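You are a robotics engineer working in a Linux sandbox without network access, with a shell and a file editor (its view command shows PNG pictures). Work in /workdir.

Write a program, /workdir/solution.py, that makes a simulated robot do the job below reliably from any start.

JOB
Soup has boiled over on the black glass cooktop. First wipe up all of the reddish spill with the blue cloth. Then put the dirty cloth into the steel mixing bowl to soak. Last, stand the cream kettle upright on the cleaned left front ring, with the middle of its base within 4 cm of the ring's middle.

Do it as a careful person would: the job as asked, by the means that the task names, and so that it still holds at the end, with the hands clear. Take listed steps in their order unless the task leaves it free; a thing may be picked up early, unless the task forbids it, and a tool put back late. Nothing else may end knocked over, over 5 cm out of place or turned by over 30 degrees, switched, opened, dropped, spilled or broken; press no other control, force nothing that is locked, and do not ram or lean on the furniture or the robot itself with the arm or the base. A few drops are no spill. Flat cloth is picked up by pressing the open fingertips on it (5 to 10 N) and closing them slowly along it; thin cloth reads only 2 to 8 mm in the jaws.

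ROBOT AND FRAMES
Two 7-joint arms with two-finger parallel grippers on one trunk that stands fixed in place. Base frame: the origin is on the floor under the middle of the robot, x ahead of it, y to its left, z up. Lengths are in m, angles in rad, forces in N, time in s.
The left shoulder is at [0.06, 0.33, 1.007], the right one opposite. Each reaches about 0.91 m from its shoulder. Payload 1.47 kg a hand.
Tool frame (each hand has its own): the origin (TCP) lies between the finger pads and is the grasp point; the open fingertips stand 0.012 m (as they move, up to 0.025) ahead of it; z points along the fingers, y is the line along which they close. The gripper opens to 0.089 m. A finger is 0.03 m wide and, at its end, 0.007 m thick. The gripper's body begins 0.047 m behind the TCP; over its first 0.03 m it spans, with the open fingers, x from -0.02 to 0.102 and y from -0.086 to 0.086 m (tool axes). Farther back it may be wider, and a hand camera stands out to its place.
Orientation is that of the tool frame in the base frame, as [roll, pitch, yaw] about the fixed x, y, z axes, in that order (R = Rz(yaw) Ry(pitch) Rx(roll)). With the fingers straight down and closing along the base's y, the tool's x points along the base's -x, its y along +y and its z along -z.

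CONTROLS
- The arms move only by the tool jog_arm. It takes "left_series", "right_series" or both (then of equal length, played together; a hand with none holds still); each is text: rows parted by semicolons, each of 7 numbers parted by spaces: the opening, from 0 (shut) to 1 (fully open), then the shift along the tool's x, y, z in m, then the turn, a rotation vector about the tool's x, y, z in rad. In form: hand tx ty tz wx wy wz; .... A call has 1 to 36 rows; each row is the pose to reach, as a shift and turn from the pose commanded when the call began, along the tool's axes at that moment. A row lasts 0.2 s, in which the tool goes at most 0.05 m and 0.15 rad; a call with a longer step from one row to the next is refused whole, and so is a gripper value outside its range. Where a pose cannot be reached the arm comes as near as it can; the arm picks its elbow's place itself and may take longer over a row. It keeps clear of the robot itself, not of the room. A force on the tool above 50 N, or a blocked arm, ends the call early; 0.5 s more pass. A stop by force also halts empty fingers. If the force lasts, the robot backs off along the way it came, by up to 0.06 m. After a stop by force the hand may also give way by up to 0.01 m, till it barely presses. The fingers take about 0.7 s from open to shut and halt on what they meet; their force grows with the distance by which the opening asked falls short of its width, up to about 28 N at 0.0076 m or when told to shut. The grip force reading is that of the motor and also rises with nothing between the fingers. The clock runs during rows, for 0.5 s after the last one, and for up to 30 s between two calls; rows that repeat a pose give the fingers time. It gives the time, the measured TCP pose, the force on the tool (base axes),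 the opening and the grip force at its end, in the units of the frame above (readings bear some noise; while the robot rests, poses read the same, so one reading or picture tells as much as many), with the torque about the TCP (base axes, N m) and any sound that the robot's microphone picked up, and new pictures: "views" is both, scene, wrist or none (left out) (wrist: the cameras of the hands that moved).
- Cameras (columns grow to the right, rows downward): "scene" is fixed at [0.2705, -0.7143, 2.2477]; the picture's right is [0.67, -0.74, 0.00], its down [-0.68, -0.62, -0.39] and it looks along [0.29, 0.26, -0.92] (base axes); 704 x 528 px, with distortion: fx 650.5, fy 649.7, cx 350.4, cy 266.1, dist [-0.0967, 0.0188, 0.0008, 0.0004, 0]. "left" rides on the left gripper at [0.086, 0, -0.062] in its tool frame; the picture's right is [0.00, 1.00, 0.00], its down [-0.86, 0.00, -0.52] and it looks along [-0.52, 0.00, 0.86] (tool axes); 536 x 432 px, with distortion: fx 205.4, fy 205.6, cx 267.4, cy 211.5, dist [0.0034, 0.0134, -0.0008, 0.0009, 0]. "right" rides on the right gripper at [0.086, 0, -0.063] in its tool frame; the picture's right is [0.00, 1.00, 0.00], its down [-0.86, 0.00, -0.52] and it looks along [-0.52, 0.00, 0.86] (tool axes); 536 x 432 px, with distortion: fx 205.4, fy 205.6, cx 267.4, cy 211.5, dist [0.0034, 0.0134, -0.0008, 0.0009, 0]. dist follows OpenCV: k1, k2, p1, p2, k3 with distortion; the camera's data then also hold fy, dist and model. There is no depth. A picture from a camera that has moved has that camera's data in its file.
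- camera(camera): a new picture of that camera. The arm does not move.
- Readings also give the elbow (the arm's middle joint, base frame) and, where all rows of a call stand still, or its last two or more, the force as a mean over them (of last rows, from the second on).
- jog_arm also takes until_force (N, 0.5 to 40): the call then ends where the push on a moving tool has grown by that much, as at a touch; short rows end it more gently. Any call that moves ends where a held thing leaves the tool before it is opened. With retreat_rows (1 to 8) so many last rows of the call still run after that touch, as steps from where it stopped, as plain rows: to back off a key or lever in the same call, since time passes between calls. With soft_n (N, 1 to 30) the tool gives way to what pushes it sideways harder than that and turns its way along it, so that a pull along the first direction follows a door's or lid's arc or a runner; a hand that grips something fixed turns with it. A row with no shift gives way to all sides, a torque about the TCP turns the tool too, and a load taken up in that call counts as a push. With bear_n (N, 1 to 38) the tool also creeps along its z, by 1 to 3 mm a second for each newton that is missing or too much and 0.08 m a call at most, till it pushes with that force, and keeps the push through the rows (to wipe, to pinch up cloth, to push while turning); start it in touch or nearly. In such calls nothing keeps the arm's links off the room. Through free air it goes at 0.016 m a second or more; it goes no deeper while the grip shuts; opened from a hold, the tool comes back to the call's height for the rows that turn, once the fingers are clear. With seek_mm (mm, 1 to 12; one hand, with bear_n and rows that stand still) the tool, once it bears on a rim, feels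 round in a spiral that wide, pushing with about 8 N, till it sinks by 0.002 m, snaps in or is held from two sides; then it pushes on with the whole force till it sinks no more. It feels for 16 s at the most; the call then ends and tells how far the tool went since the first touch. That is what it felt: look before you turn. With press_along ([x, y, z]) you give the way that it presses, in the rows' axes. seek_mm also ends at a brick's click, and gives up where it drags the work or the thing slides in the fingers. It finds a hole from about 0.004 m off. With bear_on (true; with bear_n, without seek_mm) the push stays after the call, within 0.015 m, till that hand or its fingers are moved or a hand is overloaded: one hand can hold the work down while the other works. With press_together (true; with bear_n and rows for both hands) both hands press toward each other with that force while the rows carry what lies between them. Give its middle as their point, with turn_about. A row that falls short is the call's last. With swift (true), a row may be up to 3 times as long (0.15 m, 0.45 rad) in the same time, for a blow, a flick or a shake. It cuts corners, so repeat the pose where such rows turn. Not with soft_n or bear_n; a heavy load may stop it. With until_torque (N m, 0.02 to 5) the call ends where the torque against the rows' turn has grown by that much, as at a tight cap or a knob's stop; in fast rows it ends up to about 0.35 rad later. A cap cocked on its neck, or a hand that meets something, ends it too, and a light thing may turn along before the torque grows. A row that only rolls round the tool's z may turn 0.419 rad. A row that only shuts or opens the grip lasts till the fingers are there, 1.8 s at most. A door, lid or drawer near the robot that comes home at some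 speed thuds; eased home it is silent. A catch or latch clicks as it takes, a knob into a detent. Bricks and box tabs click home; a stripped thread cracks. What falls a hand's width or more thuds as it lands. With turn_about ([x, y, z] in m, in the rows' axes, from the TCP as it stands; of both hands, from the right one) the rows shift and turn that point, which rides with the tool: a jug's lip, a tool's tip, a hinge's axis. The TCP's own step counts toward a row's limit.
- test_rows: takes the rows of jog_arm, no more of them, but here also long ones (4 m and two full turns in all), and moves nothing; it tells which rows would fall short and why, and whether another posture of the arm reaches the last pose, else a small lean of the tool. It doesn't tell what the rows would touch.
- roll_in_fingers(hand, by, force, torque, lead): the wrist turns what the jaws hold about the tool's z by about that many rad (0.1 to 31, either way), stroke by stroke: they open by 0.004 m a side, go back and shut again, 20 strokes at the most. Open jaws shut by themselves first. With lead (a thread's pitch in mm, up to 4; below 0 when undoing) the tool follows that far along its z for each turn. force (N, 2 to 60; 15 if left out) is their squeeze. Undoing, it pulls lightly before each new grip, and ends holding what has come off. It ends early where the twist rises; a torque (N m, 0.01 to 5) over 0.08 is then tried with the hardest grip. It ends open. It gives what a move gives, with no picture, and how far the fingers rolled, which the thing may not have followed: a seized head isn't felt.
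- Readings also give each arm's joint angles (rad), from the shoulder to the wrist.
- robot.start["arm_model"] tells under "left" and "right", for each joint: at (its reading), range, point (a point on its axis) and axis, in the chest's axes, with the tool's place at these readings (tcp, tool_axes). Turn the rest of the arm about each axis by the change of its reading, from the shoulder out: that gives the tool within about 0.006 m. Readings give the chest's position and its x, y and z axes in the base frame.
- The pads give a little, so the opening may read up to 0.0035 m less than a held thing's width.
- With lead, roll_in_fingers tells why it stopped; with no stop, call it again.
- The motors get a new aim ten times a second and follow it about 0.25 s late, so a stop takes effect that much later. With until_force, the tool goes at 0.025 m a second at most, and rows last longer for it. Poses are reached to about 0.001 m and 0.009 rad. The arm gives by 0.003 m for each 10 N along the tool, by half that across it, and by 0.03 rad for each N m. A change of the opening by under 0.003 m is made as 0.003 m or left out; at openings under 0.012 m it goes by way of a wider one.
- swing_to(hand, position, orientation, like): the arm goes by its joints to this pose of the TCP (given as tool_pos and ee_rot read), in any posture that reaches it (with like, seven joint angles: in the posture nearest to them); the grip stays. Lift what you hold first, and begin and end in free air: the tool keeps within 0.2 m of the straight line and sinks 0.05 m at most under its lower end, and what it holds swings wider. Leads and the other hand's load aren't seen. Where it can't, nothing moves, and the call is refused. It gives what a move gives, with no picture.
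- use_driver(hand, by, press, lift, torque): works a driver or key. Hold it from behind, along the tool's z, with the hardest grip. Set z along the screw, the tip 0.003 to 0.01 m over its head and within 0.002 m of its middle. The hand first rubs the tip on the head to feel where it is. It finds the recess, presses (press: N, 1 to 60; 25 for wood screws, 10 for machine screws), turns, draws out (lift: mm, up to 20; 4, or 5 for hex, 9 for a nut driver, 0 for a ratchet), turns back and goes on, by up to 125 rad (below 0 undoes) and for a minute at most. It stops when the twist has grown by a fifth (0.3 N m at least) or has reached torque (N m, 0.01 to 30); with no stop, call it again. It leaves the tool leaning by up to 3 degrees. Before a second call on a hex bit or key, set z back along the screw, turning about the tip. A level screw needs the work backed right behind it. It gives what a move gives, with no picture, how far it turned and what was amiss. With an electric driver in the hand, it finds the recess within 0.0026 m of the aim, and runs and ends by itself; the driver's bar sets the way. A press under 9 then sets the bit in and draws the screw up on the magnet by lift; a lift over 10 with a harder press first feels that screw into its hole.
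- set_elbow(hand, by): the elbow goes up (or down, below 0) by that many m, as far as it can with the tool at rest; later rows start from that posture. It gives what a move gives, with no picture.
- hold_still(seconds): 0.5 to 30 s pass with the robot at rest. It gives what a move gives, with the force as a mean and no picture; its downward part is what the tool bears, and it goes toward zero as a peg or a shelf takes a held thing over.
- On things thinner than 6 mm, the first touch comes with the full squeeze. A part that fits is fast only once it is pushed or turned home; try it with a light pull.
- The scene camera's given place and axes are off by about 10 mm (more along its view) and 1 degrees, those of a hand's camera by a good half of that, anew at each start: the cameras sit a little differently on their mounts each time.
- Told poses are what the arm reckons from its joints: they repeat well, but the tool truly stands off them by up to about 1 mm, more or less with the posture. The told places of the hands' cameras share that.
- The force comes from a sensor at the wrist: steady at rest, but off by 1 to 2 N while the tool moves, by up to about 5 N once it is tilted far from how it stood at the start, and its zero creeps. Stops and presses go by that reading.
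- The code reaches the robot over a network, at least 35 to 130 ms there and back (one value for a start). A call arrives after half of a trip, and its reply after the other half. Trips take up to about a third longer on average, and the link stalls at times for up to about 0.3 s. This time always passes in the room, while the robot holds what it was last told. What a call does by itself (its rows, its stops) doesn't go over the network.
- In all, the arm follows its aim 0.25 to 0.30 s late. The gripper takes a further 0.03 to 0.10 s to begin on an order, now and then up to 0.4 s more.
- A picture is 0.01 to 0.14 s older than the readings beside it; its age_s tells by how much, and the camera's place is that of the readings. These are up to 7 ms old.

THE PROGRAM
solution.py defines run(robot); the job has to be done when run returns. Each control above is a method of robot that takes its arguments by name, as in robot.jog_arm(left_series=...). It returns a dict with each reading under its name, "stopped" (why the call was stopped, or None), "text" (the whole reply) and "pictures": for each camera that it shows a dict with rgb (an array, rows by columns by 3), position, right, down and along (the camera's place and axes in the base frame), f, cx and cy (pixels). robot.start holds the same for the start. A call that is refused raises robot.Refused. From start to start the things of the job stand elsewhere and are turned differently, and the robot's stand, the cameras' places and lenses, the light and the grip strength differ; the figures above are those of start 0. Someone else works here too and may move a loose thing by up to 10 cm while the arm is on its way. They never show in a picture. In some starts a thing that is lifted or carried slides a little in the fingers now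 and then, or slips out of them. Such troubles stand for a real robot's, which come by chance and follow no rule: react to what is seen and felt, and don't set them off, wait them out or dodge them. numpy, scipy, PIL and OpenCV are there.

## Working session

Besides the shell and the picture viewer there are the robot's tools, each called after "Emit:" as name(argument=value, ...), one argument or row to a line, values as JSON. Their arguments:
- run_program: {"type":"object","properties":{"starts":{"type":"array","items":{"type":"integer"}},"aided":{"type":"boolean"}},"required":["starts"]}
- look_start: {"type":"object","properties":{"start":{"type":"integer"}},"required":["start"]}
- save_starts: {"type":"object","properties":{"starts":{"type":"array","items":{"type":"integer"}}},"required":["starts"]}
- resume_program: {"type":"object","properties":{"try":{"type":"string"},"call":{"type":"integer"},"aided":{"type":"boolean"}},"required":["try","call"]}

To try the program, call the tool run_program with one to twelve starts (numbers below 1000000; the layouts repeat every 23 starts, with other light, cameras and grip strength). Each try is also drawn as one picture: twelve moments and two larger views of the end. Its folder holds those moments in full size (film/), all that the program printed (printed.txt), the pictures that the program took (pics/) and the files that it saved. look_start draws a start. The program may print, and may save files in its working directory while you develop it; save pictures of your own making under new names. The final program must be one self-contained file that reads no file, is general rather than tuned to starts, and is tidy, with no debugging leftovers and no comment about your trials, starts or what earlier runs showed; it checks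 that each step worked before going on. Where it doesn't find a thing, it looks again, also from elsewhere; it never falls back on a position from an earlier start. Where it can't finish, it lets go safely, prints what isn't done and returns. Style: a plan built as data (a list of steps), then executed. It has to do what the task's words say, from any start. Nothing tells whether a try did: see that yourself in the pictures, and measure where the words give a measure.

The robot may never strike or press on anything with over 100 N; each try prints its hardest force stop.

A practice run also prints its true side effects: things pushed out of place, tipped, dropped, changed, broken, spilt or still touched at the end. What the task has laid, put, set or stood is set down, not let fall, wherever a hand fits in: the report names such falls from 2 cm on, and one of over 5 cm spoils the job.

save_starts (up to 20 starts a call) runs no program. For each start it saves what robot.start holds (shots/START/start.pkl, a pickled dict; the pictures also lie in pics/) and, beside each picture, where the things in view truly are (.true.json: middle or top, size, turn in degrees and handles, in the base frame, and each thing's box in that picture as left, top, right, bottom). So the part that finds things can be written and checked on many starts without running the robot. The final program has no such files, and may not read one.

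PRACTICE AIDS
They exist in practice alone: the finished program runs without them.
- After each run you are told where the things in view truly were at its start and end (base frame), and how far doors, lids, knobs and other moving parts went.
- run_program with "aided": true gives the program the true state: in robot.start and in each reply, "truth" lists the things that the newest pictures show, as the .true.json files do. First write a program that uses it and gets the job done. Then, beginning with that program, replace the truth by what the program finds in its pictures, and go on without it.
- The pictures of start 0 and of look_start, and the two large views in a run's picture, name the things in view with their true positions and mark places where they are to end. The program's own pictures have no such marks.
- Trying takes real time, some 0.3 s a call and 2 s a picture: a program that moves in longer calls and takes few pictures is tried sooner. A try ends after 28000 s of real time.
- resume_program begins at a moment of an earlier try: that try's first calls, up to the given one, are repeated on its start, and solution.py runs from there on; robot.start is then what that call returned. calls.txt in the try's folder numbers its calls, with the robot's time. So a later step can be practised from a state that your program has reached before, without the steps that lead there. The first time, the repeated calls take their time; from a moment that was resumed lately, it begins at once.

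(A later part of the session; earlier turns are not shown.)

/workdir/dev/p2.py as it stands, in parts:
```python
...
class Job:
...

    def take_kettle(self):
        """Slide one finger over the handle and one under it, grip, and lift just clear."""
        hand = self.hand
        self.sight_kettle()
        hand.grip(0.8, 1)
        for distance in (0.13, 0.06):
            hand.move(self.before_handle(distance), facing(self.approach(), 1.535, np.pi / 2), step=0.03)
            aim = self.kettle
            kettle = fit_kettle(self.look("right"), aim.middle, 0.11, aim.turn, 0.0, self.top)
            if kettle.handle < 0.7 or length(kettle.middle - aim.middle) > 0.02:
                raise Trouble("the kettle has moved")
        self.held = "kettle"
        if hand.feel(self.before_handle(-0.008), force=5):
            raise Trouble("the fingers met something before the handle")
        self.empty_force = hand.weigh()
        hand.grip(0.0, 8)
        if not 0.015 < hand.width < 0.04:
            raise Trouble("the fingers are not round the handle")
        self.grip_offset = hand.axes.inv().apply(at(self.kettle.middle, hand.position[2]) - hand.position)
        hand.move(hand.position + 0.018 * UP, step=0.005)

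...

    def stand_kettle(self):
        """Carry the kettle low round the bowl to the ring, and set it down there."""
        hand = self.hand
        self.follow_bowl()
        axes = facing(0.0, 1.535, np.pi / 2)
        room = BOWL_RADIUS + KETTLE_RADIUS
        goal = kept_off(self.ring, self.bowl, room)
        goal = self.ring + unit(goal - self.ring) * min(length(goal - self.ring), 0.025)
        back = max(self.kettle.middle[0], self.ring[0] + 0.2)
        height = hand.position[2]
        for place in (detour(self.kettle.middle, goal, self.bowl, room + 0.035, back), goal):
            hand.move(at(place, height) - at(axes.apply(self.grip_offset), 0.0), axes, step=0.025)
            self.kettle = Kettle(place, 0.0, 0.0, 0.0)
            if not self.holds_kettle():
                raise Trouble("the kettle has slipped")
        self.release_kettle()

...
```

Emit:
run_program(
  starts=[104,105,106,107,108,109,110,111,112,113,114,115],
  aided=true,
)

```text
start 104: the program ran to its end; ended at 210 s after 99 calls; force stops 0; side effects: none; picture: runs/011_start104/film.png
truly, at the start (base frame, m): blue microfiber cloth middle [0.752, -0.169, 0.921], its own corners [[0.687, -0.343, 0.918], [0.7, -0.342, 0.925], [0.656, -0.023, 0.924], [0.654, -0.022, 0.918]], 52% lying open; steel mixing bowl middle [0.471, -0.477, 0.965], turned -85.0 degrees; stovetop kettle middle [0.76, -0.508, 1.05], turned -90.0 degrees; left front ring top [0.536, -0.161, 0.915], turned -90.0 degrees
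truly, at the end (base frame, m): blue microfiber cloth middle [0.473, -0.466, 0.954], its own corners [[0.407, -0.489, 0.942], [0.414, -0.519, 0.946], [0.395, -0.446, 0.958], [0.408, -0.455, 0.943]], 14% lying open; steel mixing bowl middle [0.471, -0.477, 0.965], turned -85.0 degrees; stovetop kettle middle [0.537, -0.183, 1.05], turned -87.0 degrees; left front ring top [0.536, -0.161, 0.915], turned -90.0 degrees; kettle lid middle [0.536, -0.165, 1.062], turned -87.0 degrees; kettle whistle cap middle [0.543, -0.288, 1.045], turned to -0.0 degrees (shut 0.0, open 70.0); power boost button middle [0.924, 0.01, 1.082], slid to -0.0 (shut 0.0, open 0.003); left front knob middle [0.928, -0.019, 1.127], turned to 0.0 degrees (shut 0.0, open 300.0); left rear knob middle [0.927, -0.094, 1.127], turned to 0.0 degrees (shut 0.0, open 300.0); white scrub sponge middle [0.582, 0.45, 0.914]; cooktop spray bottle middle [0.874, 0.346, 1.022], turned -84.0 degrees
truly, parts that move: power boost button slides from 0 (shut) to 3 (open) mm: -0 at the start, -0 to -0 on the way, -0 at the end; oven heat knob turns from 0 (shut) to 300 (open) degrees: 0 at the start, 0 to 0 on the way, 0 at the end; panel lock key slides from 0 (shut) to 2 (open) mm: -0 at the start, -0 to -0 on the way, -0 at the end; clear key slides from 0 (shut) to 2 (open) mm: -0 at the start, -0 to -0 on the way, -0 at the end; bake key slides from 0 (shut) to 2 (open) mm: -0 at the start, -0 to -0 on the way, -0 at the end; oven light key slides from 0 (shut) to 2 (open) mm: -0 at the start, -0 to -0 on the way, -0 at the end; right rear knob turns from 0 (shut) to 300 (open) degrees: 0 at the start, 0 to 0 on the way, 0 at the end; kettle whistle cap turns from 0 (shut) to 70 (open) degrees: -0 at the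 start, -0 to -0 on the way, -0 at the end
The job is done.

start 105: the program ran to its end; ended at 217 s after 98 calls; force stops 0; side effects: none; picture: runs/011_start105/film.png
truly, at the start (base frame, m): blue microfiber cloth middle [0.752, -0.119, 0.921], its own corners [[0.687, -0.293, 0.918], [0.7, -0.292, 0.925], [0.656, 0.027, 0.924], [0.654, 0.028, 0.918]], 52% lying open; steel mixing bowl middle [0.505, -0.464, 0.965], turned 103.0 degrees; stovetop kettle middle [0.76, -0.458, 1.05], turned -90.0 degrees; left front ring top [0.536, -0.111, 0.915], turned -90.0 degrees
truly, at the end (base frame, m): blue microfiber cloth middle [0.507, -0.451, 0.954], its own corners [[0.436, -0.492, 0.95], [0.445, -0.501, 0.947], [0.425, -0.447, 0.959], [0.447, -0.436, 0.94]], 15% lying open; steel mixing bowl middle [0.505, -0.464, 0.965], turned 103.0 degrees; stovetop kettle middle [0.539, -0.127, 1.05], turned -85.0 degrees; left front ring top [0.536, -0.111, 0.915], turned -90.0 degrees; kettle lid middle [0.537, -0.11, 1.062], turned -85.0 degrees; kettle whistle cap middle [0.549, -0.232, 1.045], turned to -0.0 degrees (shut 0.0, open 70.0); power boost button middle [0.924, 0.06, 1.082], slid to -0.0 (shut 0.0, open 0.003); left front knob middle [0.928, 0.031, 1.127], turned to 0.0 degrees (shut 0.0, open 300.0); left rear knob middle [0.927, -0.044, 1.127], turned to 0.0 degrees (shut 0.0, open 300.0); white scrub sponge middle [0.582, 0.5, 0.914]; cooktop spray trigger middle [0.869, 0.438, 1.111], turned to -0.0 degrees (shut 0.0, open 24.0); cooktop spray bottle middle [0.874, 0.396, 1.022], turned -84.0 degrees
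truly, parts that move: power boost button slides from 0 (shut) to 3 (open) mm: -0 at the start, -0 to -0 on the way, -0 at the end; left front knob turns from 0 (shut) to 300 (open) degrees: 0 at the start, 0 to 0 on the way, 0 at the end; left rear knob turns from 0 (shut) to 300 (open) degrees: 0 at the start, 0 to 0 on the way, 0 at the end; cooktop spray trigger turns from 0 (shut) to 24 (open) degrees: -0 at the start, -0 to -0 on the way, -0 at the end; oven heat knob turns from 0 (shut) to 300 (open) degrees: 0 at the start, 0 to 0 on the way, 0 at the end; panel lock key slides from 0 (shut) to 2 (open) mm: -0 at the start, -0 to -0 on the way, -0 at the end; clear key slides from 0 (shut) to 2 (open) mm: -0 at the start, -0 to -0 on the way, -0 at the end; bake key slides from 0 (shut) to 2 (open) mm: -0 at the start, -0 to -0 on the way, -0 at the end
The job is done.

start 106: the program ran to its end; ended at 280 s after 137 calls; force stops 0; side effects: bowl was pushed out of place; picture: runs/011_start106/film.png
truly, at the start (base frame, m): blue microfiber cloth middle [0.752, -0.069, 0.921], its own corners [[0.687, -0.243, 0.918], [0.7, -0.242, 0.925], [0.656, 0.077, 0.924], [0.654, 0.078, 0.918]], 52% lying open; steel mixing bowl middle [0.481, -0.342, 0.965], turned -173.0 degrees; stovetop kettle middle [0.76, -0.408, 1.05], turned -90.0 degrees; left front ring top [0.536, -0.061, 0.915], turned -90.0 degrees
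truly, at the end (base frame, m): blue microfiber cloth middle [0.424, -0.311, 0.95], its own corners [[0.401, -0.381, 0.949], [0.411, -0.373, 0.95], [0.348, -0.33, 0.972], [0.352, -0.313, 0.959]], 16% lying open; steel mixing bowl middle [0.435, -0.317, 0.965], turned -163.0 degrees; stovetop kettle middle [0.54, -0.082, 1.05], turned -79.0 degrees; left front ring top [0.536, -0.061, 0.915], turned -90.0 degrees; kettle lid middle [0.539, -0.064, 1.062], turned -78.0 degrees; kettle whistle cap middle [0.56, -0.186, 1.045], turned to -0.0 degrees (shut 0.0, open 70.0); power boost button middle [0.924, 0.11, 1.082], slid to -0.0 (shut 0.0, open 0.003); left front knob middle [0.928, 0.081, 1.127], turned to 0.0 degrees (shut 0.0, open 300.0); white scrub sponge middle [0.582, 0.55, 0.914]
truly, parts that move: power boost button slides from 0 (shut) to 3 (open) mm: -0 at the start, -0 to -0 on the way, -0 at the end; left front knob turns from 0 (shut) to 300 (open) degrees: 0 at the start, 0 to 0 on the way, 0 at the end; oven heat knob turns from 0 (shut) to 300 (open) degrees: 0 at the start, 0 to 0 on the way, 0 at the end; left rear knob turns from 0 (shut) to 300 (open) degrees: 0 at the start, 0 to 0 on the way, 0 at the end; panel lock key slides from 0 (shut) to 2 (open) mm: -0 at the start, -0 to -0 on the way, -0 at the end; clear key slides from 0 (shut) to 2 (open) mm: -0 at the start, -0 to -0 on the way, -0 at the end; bake key slides from 0 (shut) to 2 (open) mm: -0 at the start, -0 to -0 on the way, -0 at the end; oven light key slides from 0 (shut) to 2 (open) mm: -0 at the start, -0 to -0 on the way, -0 at the end
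Could not pick up the kettle: it did not come out right
Could not stand the kettle on the ring: the arm does not reach its aim
The job is done.

start 107: the program ran to its end; ended at 209 s after 99 calls; force stops 0; side effects: none; picture: runs/011_start107/film.png
truly, at the start (base frame, m): blue microfiber cloth middle [0.802, -0.119, 0.921], its own corners [[0.737, -0.293, 0.918], [0.75, -0.292, 0.925], [0.706, 0.027, 0.924], [0.704, 0.028, 0.918]], 52% lying open; steel mixing bowl middle [0.545, -0.538, 0.965], turned 106.0 degrees; stovetop kettle middle [0.81, -0.458, 1.05], turned -90.0 degrees; left front ring top [0.586, -0.111, 0.915], turned -90.0 degrees
truly, at the end (base frame, m): blue microfiber cloth middle [0.535, -0.528, 0.956], its own corners [[0.478, -0.58, 0.955], [0.492, -0.59, 0.95], [0.466, -0.507, 0.967], [0.481, -0.495, 0.953]], 15% lying open; steel mixing bowl middle [0.545, -0.538, 0.965], turned 106.0 degrees; stovetop kettle middle [0.59, -0.13, 1.05], turned -83.0 degrees; left front ring top [0.586, -0.111, 0.915], turned -90.0 degrees; kettle lid middle [0.588, -0.112, 1.062], turned -83.0 degrees; kettle whistle cap middle [0.603, -0.234, 1.045], turned to -0.0 degrees (shut 0.0, open 70.0); power boost button middle [0.974, 0.06, 1.082], slid to -0.0 (shut 0.0, open 0.003); left front knob middle [0.978, 0.031, 1.127], turned to 0.0 degrees (shut 0.0, open 300.0); white scrub sponge middle [0.632, 0.5, 0.914]; left rear knob middle [0.977, -0.044, 1.127], turned to 0.0 degrees (shut 0.0, open 300.0); cooktop spray bottle middle [0.924, 0.396, 1.022], turned -84.0 degrees
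truly, parts that move: power boost button slides from 0 (shut) to 3 (open) mm: -0 at the start, -0 to -0 on the way, -0 at the end; left front knob turns from 0 (shut) to 300 (open) degrees: 0 at the start, 0 to 0 on the way, 0 at the end; left rear knob turns from 0 (shut) to 300 (open) degrees: 0 at the start, 0 to 0 on the way, 0 at the end; cooktop spray trigger turns from 0 (shut) to 24 (open) degrees: -0 at the start, -0 to -0 on the way, -0 at the end; oven heat knob turns from 0 (shut) to 300 (open) degrees: 0 at the start, 0 to 0 on the way, 0 at the end; panel lock key slides from 0 (shut) to 2 (open) mm: -0 at the start, -0 to -0 on the way, -0 at the end; clear key slides from 0 (shut) to 2 (open) mm: -0 at the start, -0 to -0 on the way, -0 at the end; bake key slides from 0 (shut) to 2 (open) mm: -0 at the start, -0 to -0 on the way, -0 at the end
The job is done.

start 108: the program ran to its end; ended at 209 s after 98 calls; force stops 0; side effects: none; picture: runs/011_start108/film.png
truly, at the start (base frame, m): blue microfiber cloth middle [0.802, -0.119, 0.921], its own corners [[0.737, -0.293, 0.918], [0.75, -0.292, 0.925], [0.706, 0.027, 0.924], [0.704, 0.028, 0.918]], 52% lying open; steel mixing bowl middle [0.57, -0.48, 0.965], turned 98.0 degrees; stovetop kettle middle [0.81, -0.458, 1.05], turned -90.0 degrees; left front ring top [0.586, -0.111, 0.915], turned -90.0 degrees
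truly, at the end (base frame, m): blue microfiber cloth middle [0.558, -0.493, 0.956], its own corners [[0.539, -0.517, 0.924], [0.552, -0.547, 0.946], [0.495, -0.512, 0.957], [0.519, -0.531, 0.949]], 15% lying open; steel mixing bowl middle [0.57, -0.48, 0.965], turned 98.0 degrees; stovetop kettle middle [0.589, -0.127, 1.05], turned -84.0 degrees; left front ring top [0.586, -0.111, 0.915], turned -90.0 degrees; kettle lid middle [0.587, -0.109, 1.062], turned -84.0 degrees; kettle whistle cap middle [0.6, -0.232, 1.045], turned to -0.0 degrees (shut 0.0, open 70.0); power boost button middle [0.974, 0.06, 1.082], slid to -0.0 (shut 0.0, open 0.003); left front knob middle [0.978, 0.031, 1.127], turned to 0.0 degrees (shut 0.0, open 300.0); white scrub sponge middle [0.632, 0.5, 0.914]; left rear knob middle [0.977, -0.044, 1.127], turned to 0.0 degrees (shut 0.0, open 300.0); cooktop spray bottle middle [0.924, 0.396, 1.022], turned -84.0 degrees
truly, parts that move: power boost button slides from 0 (shut) to 3 (open) mm: -0 at the start, -0 to -0 on the way, -0 at the end; left front knob turns from 0 (shut) to 300 (open) degrees: 0 at the start, 0 to 0 on the way, 0 at the end; left rear knob turns from 0 (shut) to 300 (open) degrees: 0 at the start, 0 to 0 on the way, 0 at the end; cooktop spray trigger turns from 0 (shut) to 24 (open) degrees: -0 at the start, -0 to -0 on the way, -0 at the end; oven heat knob turns from 0 (shut) to 300 (open) degrees: 0 at the start, 0 to 0 on the way, 0 at the end; panel lock key slides from 0 (shut) to 2 (open) mm: -0 at the start, -0 to -0 on the way, -0 at the end; clear key slides from 0 (shut) to 2 (open) mm: -0 at the start, -0 to -0 on the way, -0 at the end; bake key slides from 0 (shut) to 2 (open) mm: -0 at the start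, -0 to -0 on the way, -0 at the end
The job is done.

start 109: the program ran to its end; ended at 204 s after 99 calls; force stops 0; side effects: none; picture: runs/011_start109/film.png
truly, at the start (base frame, m): blue microfiber cloth middle [0.752, -0.119, 0.921], its own corners [[0.687, -0.293, 0.918], [0.7, -0.292, 0.925], [0.656, 0.027, 0.924], [0.654, 0.028, 0.918]], 52% lying open; steel mixing bowl middle [0.494, -0.495, 0.965], turned 115.0 degrees; stovetop kettle middle [0.76, -0.458, 1.05], turned -90.0 degrees; left front ring top [0.536, -0.111, 0.915], turned -90.0 degrees
truly, at the end (base frame, m): blue microfiber cloth middle [0.492, -0.483, 0.955], its own corners [[0.425, -0.531, 0.954], [0.426, -0.519, 0.956], [0.412, -0.475, 0.965], [0.43, -0.466, 0.945]], 15% lying open; steel mixing bowl middle [0.494, -0.495, 0.965], turned 115.0 degrees; stovetop kettle middle [0.541, -0.128, 1.05], turned -84.0 degrees; left front ring top [0.536, -0.111, 0.915], turned -90.0 degrees; kettle lid middle [0.539, -0.11, 1.062], turned -84.0 degrees; kettle whistle cap middle [0.552, -0.232, 1.045], turned to -0.0 degrees (shut 0.0, open 70.0); power boost button middle [0.924, 0.06, 1.082], slid to -0.0 (shut 0.0, open 0.003); white scrub sponge middle [0.582, 0.5, 0.914]; left front knob middle [0.928, 0.031, 1.127], turned to 0.0 degrees (shut 0.0, open 300.0)
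truly, parts that move: power boost button slides from 0 (shut) to 3 (open) mm: -0 at the start, -0 to -0 on the way, -0 at the end; left front knob turns from 0 (shut) to 300 (open) degrees: 0 at the start, 0 to 0 on the way, 0 at the end; oven heat knob turns from 0 (shut) to 300 (open) degrees: 0 at the start, 0 to 0 on the way, 0 at the end; left rear knob turns from 0 (shut) to 300 (open) degrees: 0 at the start, 0 to 0 on the way, 0 at the end; panel lock key slides from 0 (shut) to 2 (open) mm: -0 at the start, -0 to -0 on the way, -0 at the end; clear key slides from 0 (shut) to 2 (open) mm: -0 at the start, -0 to -0 on the way, -0 at the end; bake key slides from 0 (shut) to 2 (open) mm: -0 at the start, -0 to -0 on the way, -0 at the end; oven light key slides from 0 (shut) to 2 (open) mm: -0 at the start, -0 to -0 on the way, -0 at the end
The job is done.

start 110: the program ran to its end; ended at 210 s after 94 calls; force stops 0; side effects: none; picture: runs/011_start110/film.png
truly, at the start (base frame, m): blue microfiber cloth middle [0.802, -0.119, 0.921], its own corners [[0.737, -0.293, 0.918], [0.75, -0.292, 0.925], [0.706, 0.027, 0.924], [0.704, 0.028, 0.918]], 52% lying open; steel mixing bowl middle [0.559, -0.523, 0.965], turned -109.0 degrees; stovetop kettle middle [0.81, -0.458, 1.05], turned -90.0 degrees; left front ring top [0.586, -0.111, 0.915], turned -90.0 degrees
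truly, at the end (base frame, m): blue microfiber cloth middle [0.727, -0.104, 0.938], its own corners [[0.691, -0.14, 0.917], [0.702, -0.152, 0.919], [0.646, -0.083, 0.918], [0.665, -0.117, 0.918]], 20% lying open; steel mixing bowl middle [0.559, -0.523, 0.965], turned -109.0 degrees; stovetop kettle middle [0.81, -0.458, 1.05], turned -90.0 degrees; left front ring top [0.586, -0.111, 0.915], turned -90.0 degrees; oven heat knob middle [0.977, -0.119, 1.127], turned to 0.0 degrees (shut 0.0, open 300.0); left rear knob middle [0.977, -0.044, 1.127], turned to 0.0 degrees (shut 0.0, open 300.0); panel lock key middle [0.982, -0.195, 1.108], slid to -0.0 (shut 0.0, open 0.002); bake key middle [0.99, -0.195, 1.145], slid to -0.0 (shut 0.0, open 0.002); clear key middle [0.982, -0.227, 1.108], slid to -0.0 (shut 0.0, open 0.002); left front knob middle [0.978, 0.031, 1.127], turned to 0.0 degrees (shut 0.0, open 300.0); oven light key middle [0.99, -0.227, 1.145], slid to -0.0 (shut 0.0, open 0.002); power boost button middle [0.974, 0.06, 1.082], slid to -0.0 (shut 0.0, open 0.003); minus ten seconds key middle [0.982, -0.34, 1.11], slid to -0.0 (shut 0.0, open 0.002); plus one minute key middle [0.99, -0.34, 1.147], slid to -0.0 (shut 0.0, open 0.002); kettle lid middle [0.81, -0.44, 1.062], turned -90.0 degrees; timer start key middle [0.982, -0.378, 1.11], slid to -0.0 (shut 0.0, open 0.002)
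truly, parts that move: power boost button slides from 0 (shut) to 3 (open) mm: -0 at the start, -0 to -0 on the way, -0 at the end; left front knob turns from 0 (shut) to 300 (open) degrees: 0 at the start, 0 to 0 on the way, 0 at the end; cooktop spray trigger turns from 0 (shut) to 24 (open) degrees: -0 at the start, -0 to -0 on the way, -0 at the end; left rear knob turns from 0 (shut) to 300 (open) degrees: 0 at the start, 0 to 0 on the way, 0 at the end; oven heat knob turns from 0 (shut) to 300 (open) degrees: 0 at the start, 0 to 0 on the way, 0 at the end; panel lock key slides from 0 (shut) to 2 (open) mm: -0 at the start, -0 to -0 on the way, -0 at the end; clear key slides from 0 (shut) to 2 (open) mm: -0 at the start, -0 to -0 on the way, -0 at the end; bake key slides from 0 (shut) to 2 (open) mm: -0 at the start, -0 to -0 on the way, -0 at the end
Could not wipe up the spill: the arm does not reach its aim
Could not wipe up the spill: the arm does not reach its aim
Could not wipe up the spill: the arm does not reach its aim
Could not wipe up the spill: the arm does not reach its aim
Could not wipe up the spill: the arm does not reach its aim
Could not wipe up the spill: the arm does not reach its aim
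Could not wipe up the spill: the arm does not reach its aim
Could not wipe up the spill: the arm does not reach its aim
Could not wipe up the spill: the arm does not reach its aim
Could not wipe up the spill: the arm does not reach its aim
Could not wipe up the spill: the arm does not reach its aim
Could not wipe up the spill: the arm does not reach its aim
Could not wipe up the spill: the arm does not reach its aim
Not done: pick up the cloth; wipe up the spill; put the cloth into the bowl; pick up the kettle; stand the kettle on the ring.

start 111: the program ran to its end; ended at 242 s after 116 calls; force stops 0; side effects: none; picture: runs/011_start111/film.png
truly, at the start (base frame, m): blue microfiber cloth middle [0.752, -0.069, 0.921], its own corners [[0.687, -0.243, 0.918], [0.7, -0.242, 0.925], [0.656, 0.077, 0.924], [0.654, 0.078, 0.918]], 52% lying open; steel mixing bowl middle [0.477, -0.42, 0.965], turned -75.0 degrees; stovetop kettle middle [0.76, -0.408, 1.05], turned -90.0 degrees; left front ring top [0.536, -0.061, 0.915], turned -90.0 degrees
truly, at the end (base frame, m): blue microfiber cloth middle [0.474, -0.422, 0.955], its own corners [[0.412, -0.446, 0.949], [0.423, -0.453, 0.94], [0.388, -0.401, 0.979], [0.418, -0.392, 0.941]], 16% lying open; steel mixing bowl middle [0.477, -0.42, 0.965], turned -75.0 degrees; stovetop kettle middle [0.537, -0.08, 1.05], turned -87.0 degrees; left front ring top [0.536, -0.061, 0.915], turned -90.0 degrees; kettle lid middle [0.536, -0.062, 1.062], turned -87.0 degrees; kettle whistle cap middle [0.542, -0.185, 1.045], turned to -0.0 degrees (shut 0.0, open 70.0); power boost button middle [0.924, 0.11, 1.082], slid to -0.0 (shut 0.0, open 0.003); left front knob middle [0.928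, 0.081, 1.127], turned to 0.0 degrees (shut 0.0, open 300.0); left rear knob middle [0.927, 0.006, 1.127], turned to 0.0 degrees (shut 0.0, open 300.0); cooktop spray trigger middle [0.87, 0.487, 1.111], turned to -0.0 degrees (shut 0.0, open 24.0); cooktop spray bottle middle [0.874, 0.446, 1.022], turned -84.0 degrees; white scrub sponge middle [0.582, 0.55, 0.914]
truly, parts that move: power boost button slides from 0 (shut) to 3 (open) mm: -0 at the start, -0 to -0 on the way, -0 at the end; left front knob turns from 0 (shut) to 300 (open) degrees: 0 at the start, 0 to 0 on the way, 0 at the end; left rear knob turns from 0 (shut) to 300 (open) degrees: 0 at the start, 0 to 0 on the way, 0 at the end; oven heat knob turns from 0 (shut) to 300 (open) degrees: 0 at the start, 0 to 0 on the way, 0 at the end; panel lock key slides from 0 (shut) to 2 (open) mm: -0 at the start, -0 to -0 on the way, -0 at the end; bake key slides from 0 (shut) to 2 (open) mm: -0 at the start, -0 to -0 on the way, -0 at the end; clear key slides from 0 (shut) to 2 (open) mm: -0 at the start, -0 to -0 on the way, -0 at the end; oven light key slides from 0 (shut) to 2 (open) mm: -0 at the start, -0 to -0 on the way, -0 at the end
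Could not stand the kettle on the ring: the kettle has slipped
The job is done.

start 112: the program ran to its end; ended at 243 s after 116 calls; force stops 0; side effects: none; picture: runs/011_start112/film.png
truly, at the start (base frame, m): blue microfiber cloth middle [0.752, -0.169, 0.921], its own corners [[0.687, -0.343, 0.918], [0.7, -0.342, 0.925], [0.656, -0.023, 0.924], [0.654, -0.022, 0.918]], 52% lying open; steel mixing bowl middle [0.478, -0.501, 0.965], turned 129.0 degrees; stovetop kettle middle [0.76, -0.508, 1.05], turned -90.0 degrees; left front ring top [0.536, -0.161, 0.915], turned -90.0 degrees
truly, at the end (base frame, m): blue microfiber cloth middle [0.48, -0.491, 0.955], its own corners [[0.415, -0.524, 0.944], [0.432, -0.552, 0.95], [0.4, -0.497, 0.956], [0.416, -0.488, 0.939]], 15% lying open; steel mixing bowl middle [0.478, -0.501, 0.965], turned 129.0 degrees; stovetop kettle middle [0.539, -0.177, 1.05], turned -89.0 degrees; left front ring top [0.536, -0.161, 0.915], turned -90.0 degrees; kettle lid middle [0.538, -0.159, 1.062], turned -89.0 degrees; kettle whistle cap middle [0.54, -0.283, 1.045], turned to -0.0 degrees (shut 0.0, open 70.0); power boost button middle [0.924, 0.01, 1.082], slid to -0.0 (shut 0.0, open 0.003); left front knob middle [0.928, -0.019, 1.127], turned to 0.0 degrees (shut 0.0, open 300.0); white scrub sponge middle [0.582, 0.45, 0.914]; left rear knob middle [0.927, -0.094, 1.127], turned to 0.0 degrees (shut 0.0, open 300.0); cooktop spray bottle middle [0.874, 0.346, 1.022], turned -84.0 degrees
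truly, parts that move: power boost button slides from 0 (shut) to 3 (open) mm: -0 at the start, -0 to -0 on the way, -0 at the end; left front knob turns from 0 (shut) to 300 (open) degrees: 0 at the start, 0 to 0 on the way, 0 at the end; left rear knob turns from 0 (shut) to 300 (open) degrees: 0 at the start, 0 to 0 on the way, 0 at the end; oven heat knob turns from 0 (shut) to 300 (open) degrees: 0 at the start, 0 to 0 on the way, 0 at the end; panel lock key slides from 0 (shut) to 2 (open) mm: -0 at the start, -0 to -0 on the way, -0 at the end; clear key slides from 0 (shut) to 2 (open) mm: -0 at the start, -0 to -0 on the way, -0 at the end; bake key slides from 0 (shut) to 2 (open) mm: -0 at the start, -0 to -0 on the way, -0 at the end; oven light key slides from 0 (shut) to 2 (open) mm: -0 at the start, -0 to -0 on the way, -0 at the end
Could not stand the kettle on the ring: the kettle has slipped
The job is done.

start 113: the program ran to its end; ended at 248 s after 117 calls; force stops 0; side effects: none; picture: runs/011_start113/film.png
truly, at the start (base frame, m): blue microfiber cloth middle [0.802, -0.119, 0.921], its own corners [[0.737, -0.293, 0.918], [0.75, -0.292, 0.925], [0.706, 0.027, 0.924], [0.704, 0.028, 0.918]], 52% lying open; steel mixing bowl middle [0.548, -0.479, 0.965], turned 165.0 degrees; stovetop kettle middle [0.81, -0.458, 1.05], turned -90.0 degrees; left front ring top [0.586, -0.111, 0.915], turned -90.0 degrees
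truly, at the end (base frame, m): blue microfiber cloth middle [0.538, -0.468, 0.957], its own corners [[0.505, -0.536, 0.948], [0.502, -0.544, 0.957], [0.469, -0.464, 0.964], [0.472, -0.484, 0.952]], 16% lying open; steel mixing bowl middle [0.548, -0.479, 0.965], turned 165.0 degrees; stovetop kettle middle [0.588, -0.133, 1.05], turned -87.0 degrees; left front ring top [0.586, -0.111, 0.915], turned -90.0 degrees; kettle lid middle [0.587, -0.115, 1.062], turned -87.0 degrees; kettle whistle cap middle [0.594, -0.238, 1.045], turned to -0.0 degrees (shut 0.0, open 70.0); power boost button middle [0.974, 0.06, 1.082], slid to -0.0 (shut 0.0, open 0.003); left front knob middle [0.978, 0.031, 1.127], turned to 0.0 degrees (shut 0.0, open 300.0); left rear knob middle [0.977, -0.044, 1.127], turned to 0.0 degrees (shut 0.0, open 300.0); white scrub sponge middle [0.632, 0.5, 0.914]; cooktop spray bottle middle [0.924, 0.396, 1.022], turned -84.0 degrees
truly, parts that move: power boost button slides from 0 (shut) to 3 (open) mm: -0 at the start, -0 to -0 on the way, -0 at the end; left front knob turns from 0 (shut) to 300 (open) degrees: 0 at the start, 0 to 0 on the way, 0 at the end; left rear knob turns from 0 (shut) to 300 (open) degrees: 0 at the start, 0 to 0 on the way, 0 at the end; cooktop spray trigger turns from 0 (shut) to 24 (open) degrees: -0 at the start, -0 to -0 on the way, -0 at the end; oven heat knob turns from 0 (shut) to 300 (open) degrees: 0 at the start, 0 to 0 on the way, 0 at the end; panel lock key slides from 0 (shut) to 2 (open) mm: -0 at the start, -0 to -0 on the way, -0 at the end; clear key slides from 0 (shut) to 2 (open) mm: -0 at the start, -0 to -0 on the way, -0 at the end; bake key slides from 0 (shut) to 2 (open) mm: -0 at the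 start, -0 to -0 on the way, -0 at the end
Could not stand the kettle on the ring: the kettle has slipped
The job is done.

start 114: the program ran to its end; ended at 216 s after 99 calls; force stops 0; side effects: none; picture: runs/011_start114/film.png
truly, at the start (base frame, m): blue microfiber cloth middle [0.752, -0.169, 0.921], its own corners [[0.687, -0.343, 0.918], [0.7, -0.342, 0.925], [0.656, -0.023, 0.924], [0.654, -0.022, 0.918]], 52% lying open; steel mixing bowl middle [0.442, -0.496, 0.965], turned -82.0 degrees; stovetop kettle middle [0.76, -0.508, 1.05], turned -90.0 degrees; left front ring top [0.536, -0.161, 0.915], turned -90.0 degrees; left front knob middle [0.928, -0.019, 1.127], turned to 0.0 degrees (shut 0.0, open 300.0); power boost button middle [0.924, 0.01, 1.082], slid to -0.0 (shut 0.0, open 0.003)
truly, at the end (base frame, m): blue microfiber cloth middle [0.443, -0.487, 0.954], its own corners [[0.377, -0.508, 0.943], [0.385, -0.543, 0.957], [0.361, -0.487, 0.958], [0.378, -0.476, 0.943]], 15% lying open; steel mixing bowl middle [0.442, -0.496, 0.965], turned -82.0 degrees; stovetop kettle middle [0.536, -0.181, 1.05], turned -86.0 degrees; left front ring top [0.536, -0.161, 0.915], turned -90.0 degrees; kettle lid middle [0.535, -0.163, 1.062], turned -86.0 degrees; kettle whistle cap middle [0.544, -0.286, 1.045], turned to -0.0 degrees (shut 0.0, open 70.0); power boost button middle [0.924, 0.01, 1.082], slid to -0.0 (shut 0.0, open 0.003); left front knob middle [0.928, -0.019, 1.127], turned to 0.0 degrees (shut 0.0, open 300.0); white scrub sponge middle [0.582, 0.45, 0.914]; left rear knob middle [0.927, -0.094, 1.127], turned to 0.0 degrees (shut 0.0, open 300.0); cooktop spray bottle middle [0.874,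 0.346, 1.022], turned -84.0 degrees
truly, parts that move: left front knob turns from 0 (shut) to 300 (open) degrees: 0 at the start, 0 to 0 on the way, 0 at the end; power boost button slides from 0 (shut) to 3 (open) mm: -0 at the start, -0 to -0 on the way, -0 at the end; left rear knob turns from 0 (shut) to 300 (open) degrees: 0 at the start, 0 to 0 on the way, 0 at the end; oven heat knob turns from 0 (shut) to 300 (open) degrees: 0 at the start, 0 to 0 on the way, 0 at the end; panel lock key slides from 0 (shut) to 2 (open) mm: -0 at the start, -0 to -0 on the way, -0 at the end; clear key slides from 0 (shut) to 2 (open) mm: -0 at the start, -0 to -0 on the way, -0 at the end; bake key slides from 0 (shut) to 2 (open) mm: -0 at the start, -0 to -0 on the way, -0 at the end; oven light key slides from 0 (shut) to 2 (open) mm: -0 at the start, -0 to -0 on the way, -0 at the end
The job is done.

start 115: the program ran to its end; ended at 206 s after 99 calls; force stops 0; side effects: none; picture: runs/011_start115/film.png
truly, at the start (base frame, m): blue microfiber cloth middle [0.752, -0.169, 0.921], its own corners [[0.687, -0.343, 0.918], [0.7, -0.342, 0.925], [0.656, -0.023, 0.924], [0.654, -0.022, 0.918]], 52% lying open; steel mixing bowl middle [0.496, -0.448, 0.965], turned 22.0 degrees; stovetop kettle middle [0.76, -0.508, 1.05], turned -90.0 degrees; left front ring top [0.536, -0.161, 0.915], turned -90.0 degrees
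truly, at the end (base frame, m): blue microfiber cloth middle [0.501, -0.442, 0.956], its own corners [[0.436, -0.472, 0.94], [0.452, -0.492, 0.938], [0.417, -0.421, 0.962], [0.422, -0.451, 0.95]], 15% lying open; steel mixing bowl middle [0.496, -0.448, 0.965], turned 22.0 degrees; stovetop kettle middle [0.542, -0.179, 1.05], turned -84.0 degrees; left front ring top [0.536, -0.161, 0.915], turned -90.0 degrees; kettle lid middle [0.54, -0.161, 1.062], turned -84.0 degrees; kettle whistle cap middle [0.553, -0.284, 1.045], turned to -0.0 degrees (shut 0.0, open 70.0); power boost button middle [0.924, 0.01, 1.082], slid to -0.0 (shut 0.0, open 0.003); left front knob middle [0.928, -0.019, 1.127], turned to 0.0 degrees (shut 0.0, open 300.0); white scrub sponge middle [0.582, 0.45, 0.914]; cooktop spray bottle middle [0.874, 0.346, 1.022], turned -84.0 degrees; left rear knob middle [0.927, -0.094, 1.127], turned to 0.0 degrees (shut 0.0, open 300.0)
truly, parts that move: power boost button slides from 0 (shut) to 3 (open) mm: -0 at the start, -0 to -0 on the way, -0 at the end; left front knob turns from 0 (shut) to 300 (open) degrees: 0 at the start, 0 to 0 on the way, 0 at the end; cooktop spray trigger turns from 0 (shut) to 24 (open) degrees: -0 at the start, -0 to -0 on the way, -0 at the end; left rear knob turns from 0 (shut) to 300 (open) degrees: 0 at the start, 0 to 0 on the way, 0 at the end; oven heat knob turns from 0 (shut) to 300 (open) degrees: 0 at the start, 0 to 0 on the way, 0 at the end; panel lock key slides from 0 (shut) to 2 (open) mm: -0 at the start, -0 to -0 on the way, -0 at the end; clear key slides from 0 (shut) to 2 (open) mm: -0 at the start, -0 to -0 on the way, -0 at the end; minus ten seconds key slides from 0 (shut) to 2 (open)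 mm: -0 at the start, -0 to -0 on the way, -0 at the end
The job is done.
```

```bash
cd /workdir; sed -n '/cloth_soaks>move/,$p' runs/011_start106/log.txt | cut -c1-170 | sed 's/take_kettle/tk/;s/stand_kettle/sk/;s/release_kettle/rel/;s/stopped in row/STOP/'; echo; grep -n -B3 -A3 "PRINT" runs/011_start110/log.txt | head -12 | cut -c1-150; grep TRUTH runs/011_start1*/log.txt | grep -v "cloth" | cut -c1-150
```

```text
75 t157.7 cloth_soaks>move [ 0.459 -0.343  1.217] f [ 0.2 -0.2  0.2] w 0.0884 el [-0.077 -0.313  1.271] 
76 pic 25 right cloth_soaks
      best_circle (array([ 0.479, -0.343]), 0.73)
      find_cloth (array([ 0.455, -0.335]), 138)
77 t159.9 tk>sight_kettle>move [ 0.566 -0.383  1.181] f [-0.4 -0.2  0.1] w 0.0884 el [-0.032 -0.354  1.289] 
78 pic 26 right tk>sight_kettle
      fit_kettle (array([ 0.759, -0.39 ]), array([-0.13 ,  0.593,  0.879]))
79 t161.4 tk>grip [ 0.566 -0.383  1.181] f [-0.4 -0.1  0.2] w 0.0716 el [-0.033 -0.354  1.289] 
80 t166.1 tk>move [ 0.63  -0.373  1.172] f [-0.1 -0.2  0.2] w 0.0716 el [ 0.114 -0.437  1.28 ] 
81 pic 27 right tk
      fit_kettle (array([ 0.747, -0.391]), array([-0.13 ,  0.242,  0.979]))
82 t167.8 tk>move [ 0.7   -0.381  1.171] f [-0.4  0.   0.1] w 0.0716 el [ 0.167 -0.435  1.264] 
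83 pic 28 right tk
      fit_kettle (array([ 0.741, -0.393]), array([-0.13 ,  0.162,  0.876]))
84 t171.6 tk>feel [ 0.767 -0.391  1.171] f [-0.4 -0.3  0.3] w 0.0716 el [ 0.221 -0.44   1.232] 
85 t172.6 tk>weigh [ 0.767 -0.391  1.171] f [-0.4 -0.3  0.1] w 0.0716 el [ 0.221 -0.44   1.232] 
86 t176.7 tk>grip [ 0.768 -0.392  1.169] f [ 0.2 -0.3 -5. ] w 0.026 el [ 0.222 -0.44   1.231] 
87 t178.7 tk>move [ 0.767 -0.391  1.188] f [-0.3 -0.3 -5.4] w 0.026 el [ 0.215 -0.433  1.239] 
88 t179.8 holds_kettle>weigh [ 0.767 -0.391  1.188] f [-0.3 -0.2 -5.4] w 0.026 el [ 0.215 -0.433  1.239] 
PRINT Could not pick up the kettle: it did not come out right
89 t180.8 recover>rel>holds_kettle>weigh [ 0.767 -0.391  1.188] f [-0.2 -0.2 -5.4] w 0.026 el [ 0.215 -0.433  1.239] 
90 t184.1 recover>rel>grip [ 0.768 -0.391  1.19 ] f [-0.5 -0.5 -2.7] w 0.0676 el [ 0.216 -0.434  1.239] 
91 t186.2 recover>rel>move [ 0.658 -0.377  1.19 ] f [ 1.   0.9 -4.4] w 0.0676 el [ 0.122 -0.426  1.282] 
   TRUTH blue microfiber cloth [ 0.472 -0.333  0.956] -> [ 0.446 -0.327  0.954] None None
   TRUTH steel mixing bowl [ 0.481 -0.342  0.965] -> [ 0.455 -0.336  0.965] -174.0 0
   TRUTH stovetop kettle [ 0.754 -0.389  1.17 ] -> [ 0.653 -0.378  1.17 ] -96.0 0
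92 t191.8 tk>sight_kettle>move [ 0.57  -0.365  1.18 ] f [ 0.  -0.2  0.3] w 0.0668 el [-0.016 -0.251  1.284] 
   TRUTH blue microfiber cloth [ 0.446 -0.327  0.954] -> [ 0.426 -0.318  0.949] None None
   TRUTH steel mixing bowl [ 0.455 -0.336  0.965] -> [ 0.434 -0.326  0.965] -173.0 0
   TRUTH stovetop kettle [ 0.653 -0.378  1.17 ] -> [ 0.625 -0.412  1.17 ] -123.0 0
93 pic 29 right tk>sight_kettle
      fit_kettle (array([ 0.624, -0.412]), array([0.67 , 0.528, 0.35 ]))
94 t194.6 tk>sight_kettle>move [ 0.458 -0.503  1.181] f [ 0.2 -0.3  0.4] w 0.0668 el [-0.063 -0.341  1.278] 
95 pic 30 right tk>sight_kettle
      fit_kettle (array([ 0.621, -0.413]), array([-0.6  ,  0.735,  0.652]))
96 t196.1 tk>grip [ 0.458 -0.503  1.181] f [ 0.1 -0.2  0.4] w 0.0708 el [-0.061 -0.342  1.278] 
97 t201.8 tk>move [ 0.508 -0.35   1.172] f [-0.2 -0.3  0.1] w 0.0708 el [-0.012 -0.09   1.167] 
98 pic 31 right tk
      fit_kettle (array([ 0.622, -0.412]), array([-0.6 ,  0.35,  1.  ]))
99 t203.6 tk>move [ 0.568 -0.385  1.17 ] f [-0.3 -0.3  0. ] w 0.0708 el [ 0.058 -0.085  1.176] 
100 pic 32 right tk
      fit_kettle (array([ 0.623, -0.409]), array([-0.6  ,  0.288,  0.991]))
101 t207.3 tk>feel [ 0.628 -0.416  1.171] f [-0.3 -0.1  0. ] w 0.0708 el [ 0.13  -0.088  1.165] 
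102 t208.3 tk>weigh [ 0.628 -0.416  1.171] f [-0.3  0.  -0.1] w 0.0708 el [ 0.129 -0.088  1.165] 
103 t211.0 tk>grip [ 0.629 -0.416  1.169] f [-0.4 -0.1 -2.6] w 0.0265 el [ 0.13  -0.087  1.165] 
104 t213.0 tk>move [ 0.628 -0.416  1.188] f [ -0.1  -0.2 -11.3] w 0.026 el [ 0.126 -0.096  1.178] 
105 t214.0 holds_kettle>weigh [ 0.629 -0.416  1.188] f [ -0.1  -0.3 -11.3] w 0.026 el [ 0.127 -0.096  1.178] 
106 pic 33 scene sk>follow_bowl
      best_circle (array([ 0.609, -0.415]), 0.24)
107 t221.3 sk>move [0.736 0.013 1.188] f [  0.   -0.2 -11. ] w 0.026 el [ 0.21  -0.112  1.144] 
   TRUTH blue microfiber cloth [ 0.426 -0.318  0.949] -> [ 0.424 -0.311  0.95 ] None None
   TRUTH steel mixing bowl [ 0.434 -0.326  0.965] -> [ 0.435 -0.317  0.965] -163.0 0
108 t222.3 sk>holds_kettle>weigh [0.736 0.013 1.188] f [  0.   -0.4 -11.2] w 0.026 el [ 0.209 -0.111  1.144] 
109 t225.7 sk>move [ 0.543 -0.06   1.187] f [  0.   -0.4 -11.3] w 0.026 el [-0.035 -0.097  1.166] 
110 t226.7 sk>holds_kettle>weigh [ 0.543 -0.06   1.187] f [  0.1  -0.5 -11.2] w 0.026 el [-0.035 -0.097  1.166] 
111 t227.8 sk>rel>holds_kettle>weigh [ 0.543 -0.06   1.187] f [  0.   -0.5 -11.3] w 0.026 el [-0.035 -0.097  1.166] 
112 t229.9 sk>rel>feel [ 0.543 -0.06   1.173] f [-0.2 -0.9 -8.9] w 0.0252 el [-0.038 -0.09   1.154] STOP 8 (right hand): the force on the t
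113 t233.6 sk>rel>grip [ 0.544 -0.06   1.173] f [-0.2 -0.5  0.2] w 0.0672 el [-0.037 -0.089  1.152] 
114 t235.0 sk>rel>move [ 0.479 -0.061  1.173] f [ 0.  -0.2  0.1] w 0.0672 el [-0.092 -0.119  1.152] 
PRINT Could not stand the kettle on the ring: the arm does not reach its aim
115 t241.1 tk>sight_kettle>move [ 0.345 -0.061  1.182] f [ 0.  -0.4  0.1] w 0.0672 el [-0.206 -0.243  1.109] 
116 pic 34 right tk>sight_kettle
      fit_kettle (array([ 0.535, -0.066]), array([-0.19 ,  0.831,  0.638]))
117 t242.4 tk>grip [ 0.345 -0.061  1.182] f [ 0.  -0.3  0.1] w 0.0712 el [-0.206 -0.243  1.109] 
118 t248.4 tk>move [ 0.408 -0.041  1.171] f [-0.3 -0.3  0.2] w 0.0712 el [-0.178 -0.168  1.084] 
119 pic 35 right tk
      fit_kettle (array([ 0.526, -0.067]), array([-0.19 ,  0.388,  0.977]))
120 t250.6 tk>move [ 0.476 -0.054  1.171] f [-0.4 -0.3  0.2] w 0.0712 el [-0.126 -0.131  1.127] 
121 pic 36 right tk
      fit_kettle (array([ 0.536, -0.066]), array([-0.19 ,  0.263,  0.805]))
122 t254.3 tk>feel [ 0.542 -0.067  1.17 ] f [-0.4 -0.2  0.1] w 0.0712 el [-0.064 -0.087  1.126] 
123 t255.3 tk>weigh [ 0.542 -0.067  1.17 ] f [-0.5 -0.2  0.2] w 0.0712 el [-0.065 -0.087  1.126] 
124 t257.9 tk>grip [ 0.542 -0.067  1.169] f [-0.8  0.3 -1.4] w 0.026 el [-0.065 -0.087  1.126] 
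125 t260.6 tk>move [ 0.542 -0.066  1.189] f [ -0.4  -0.5 -11.5] w 0.0256 el [-0.064 -0.092  1.136] 
126 t261.7 holds_kettle>weigh [ 0.543 -0.067  1.189] f [ -0.3  -0.1 -11.3] w 0.0256 el [-0.064 -0.092  1.137] 
127 pic 37 scene sk>follow_bowl
      best_circle (array([ 0.435, -0.315]), 0.69)
128 t263.2 sk>move [ 0.542 -0.063  1.189] f [ -0.3  -0.5 -10.9] w 0.0256 el [-0.057 -0.113  1.173] 
129 t264.2 sk>holds_kettle>weigh [ 0.542 -0.063  1.189] f [ -0.3  -0.3 -10.9] w 0.0256 el [-0.057 -0.112  1.173] 
130 t265.2 sk>move [ 0.543 -0.06   1.189] f [ -0.4  -0.3 -11.2] w 0.0256 el [-0.055 -0.11   1.171] 
131 t266.2 sk>holds_kettle>weigh [ 0.543 -0.06   1.189] f [ -0.4  -0.2 -11.1] w 0.0256 el [-0.055 -0.11   1.171] 
132 t267.3 sk>rel>holds_kettle>weigh [ 0.543 -0.06   1.189] f [ -0.4  -0.3 -11.2] w 0.0256 el [-0.055 -0.11   1.171] 
133 t269.6 sk>rel>feel [ 0.542 -0.061  1.172] f [-0.5 -0.9 -8.3] w 0.0256 el [-0.055 -0.103  1.162] STOP 9 (right hand): the force on the t
134 t273.3 sk>rel>grip [ 0.543 -0.06   1.173] f [-0.5 -0.5 -0.1] w 0.0664 el [-0.054 -0.103  1.163] 
135 t275.5 sk>rel>move [ 0.433 -0.061  1.172] f [-0.3 -0.4  0.2] w 0.0664 el [-0.163 -0.169  1.121] 
136 t280.2 kettle_stands>sight_kettle>move [ 0.345 -0.06   1.181] f [-0.1 -0.2  0.2] w 0.0664 el [-0.15  -0.365  1.215] 
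137 pic 38 right kettle_stands>sight_kettle
      fit_kettle (array([ 0.536, -0.065]), array([0.21 , 0.832, 0.714]))
PRINT The job is done.
END {'blue microfiber cloth': array([ 0.424, -0.311,  0.95 ]), 'steel mixing bowl': array([ 0.435, -0.317,  0.965]), 'stovetop kettle': array([ 0.537, -0.065,  1.17 ]), '

54-      find_smears (15.0, array([ 0.535, -0.166]), array([ 0.633, -0.088]))
55-42 t86.9 wipe>wipe_once>move [ 0.673 -0.014  1.136] f [ 0.4  0.  -0.1] w 0.0121 el [ 0.225 -0.257  1.244] 
56-43 t89.4 wipe>wipe_once>move [ 0.672 -0.015  1.012] f [ 0.2  0.5 -0.2] w 0.0121 el [ 0.303 -0.207  1.127] 
57:PRINT Could not wipe up the spill: the arm does not reach its aim
58-44 t91.6 recover>rise>move [ 0.672 -0.016  1.114] f [ 0.3  0.3 -0.4] w 0.0121 el [ 0.229 -0.249  1.239] 
59-45 t92.9 wipe>wipe_once>move [ 0.674 -0.015  1.136] f [ 0.4 -0.2 -0.3] w 0.0121 el [ 0.223 -0.249  1.243] 
60-46 t95.1 wipe>wipe_once>move [ 0.672 -0.015  1.011] f [0.4 0.4 0. ] w 0.0121 el [ 0.307 -0.199  1.11 ] 
61:PRINT Could not wipe up the spill: the arm does not reach its aim
62-47 t97.4 recover>rise>move [ 0.673 -0.014  1.115] f [ 0.6  0.2 -0.4] w 0.0121 el [ 0.229 -0.246  1.237] 
63-48 t98.6 wipe>wipe_once>move [ 0.673 -0.015  1.135] f [ 0.4  0.  -0.2] w 0.0121 el [ 0.221 -0.249  1.244] 
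64-49 t100.9 wipe>wipe_once>move [ 0.673 -0.015  1.011] f [-0.3  0.2  0.4] w 0.0121 el [ 0.302 -0.205  1.127] 
65:PRINT Could not wipe up the spill: the arm does not reach its aim
runs/011_start106/log.txt:   TRUTH steel mixing bowl [ 0.481 -0.342  0.965] -> [ 0.455 -0.336  0.965] -174.0 0
runs/011_start106/log.txt:   TRUTH stovetop kettle [ 0.754 -0.389  1.17 ] -> [ 0.653 -0.378  1.17 ] -96.0 0
runs/011_start106/log.txt:   TRUTH steel mixing bowl [ 0.455 -0.336  0.965] -> [ 0.434 -0.326  0.965] -173.0 0
runs/011_start106/log.txt:   TRUTH stovetop kettle [ 0.653 -0.378  1.17 ] -> [ 0.625 -0.412  1.17 ] -123.0 0
runs/011_start106/log.txt:   TRUTH steel mixing bowl [ 0.434 -0.326  0.965] -> [ 0.435 -0.317  0.965] -163.0 0
```

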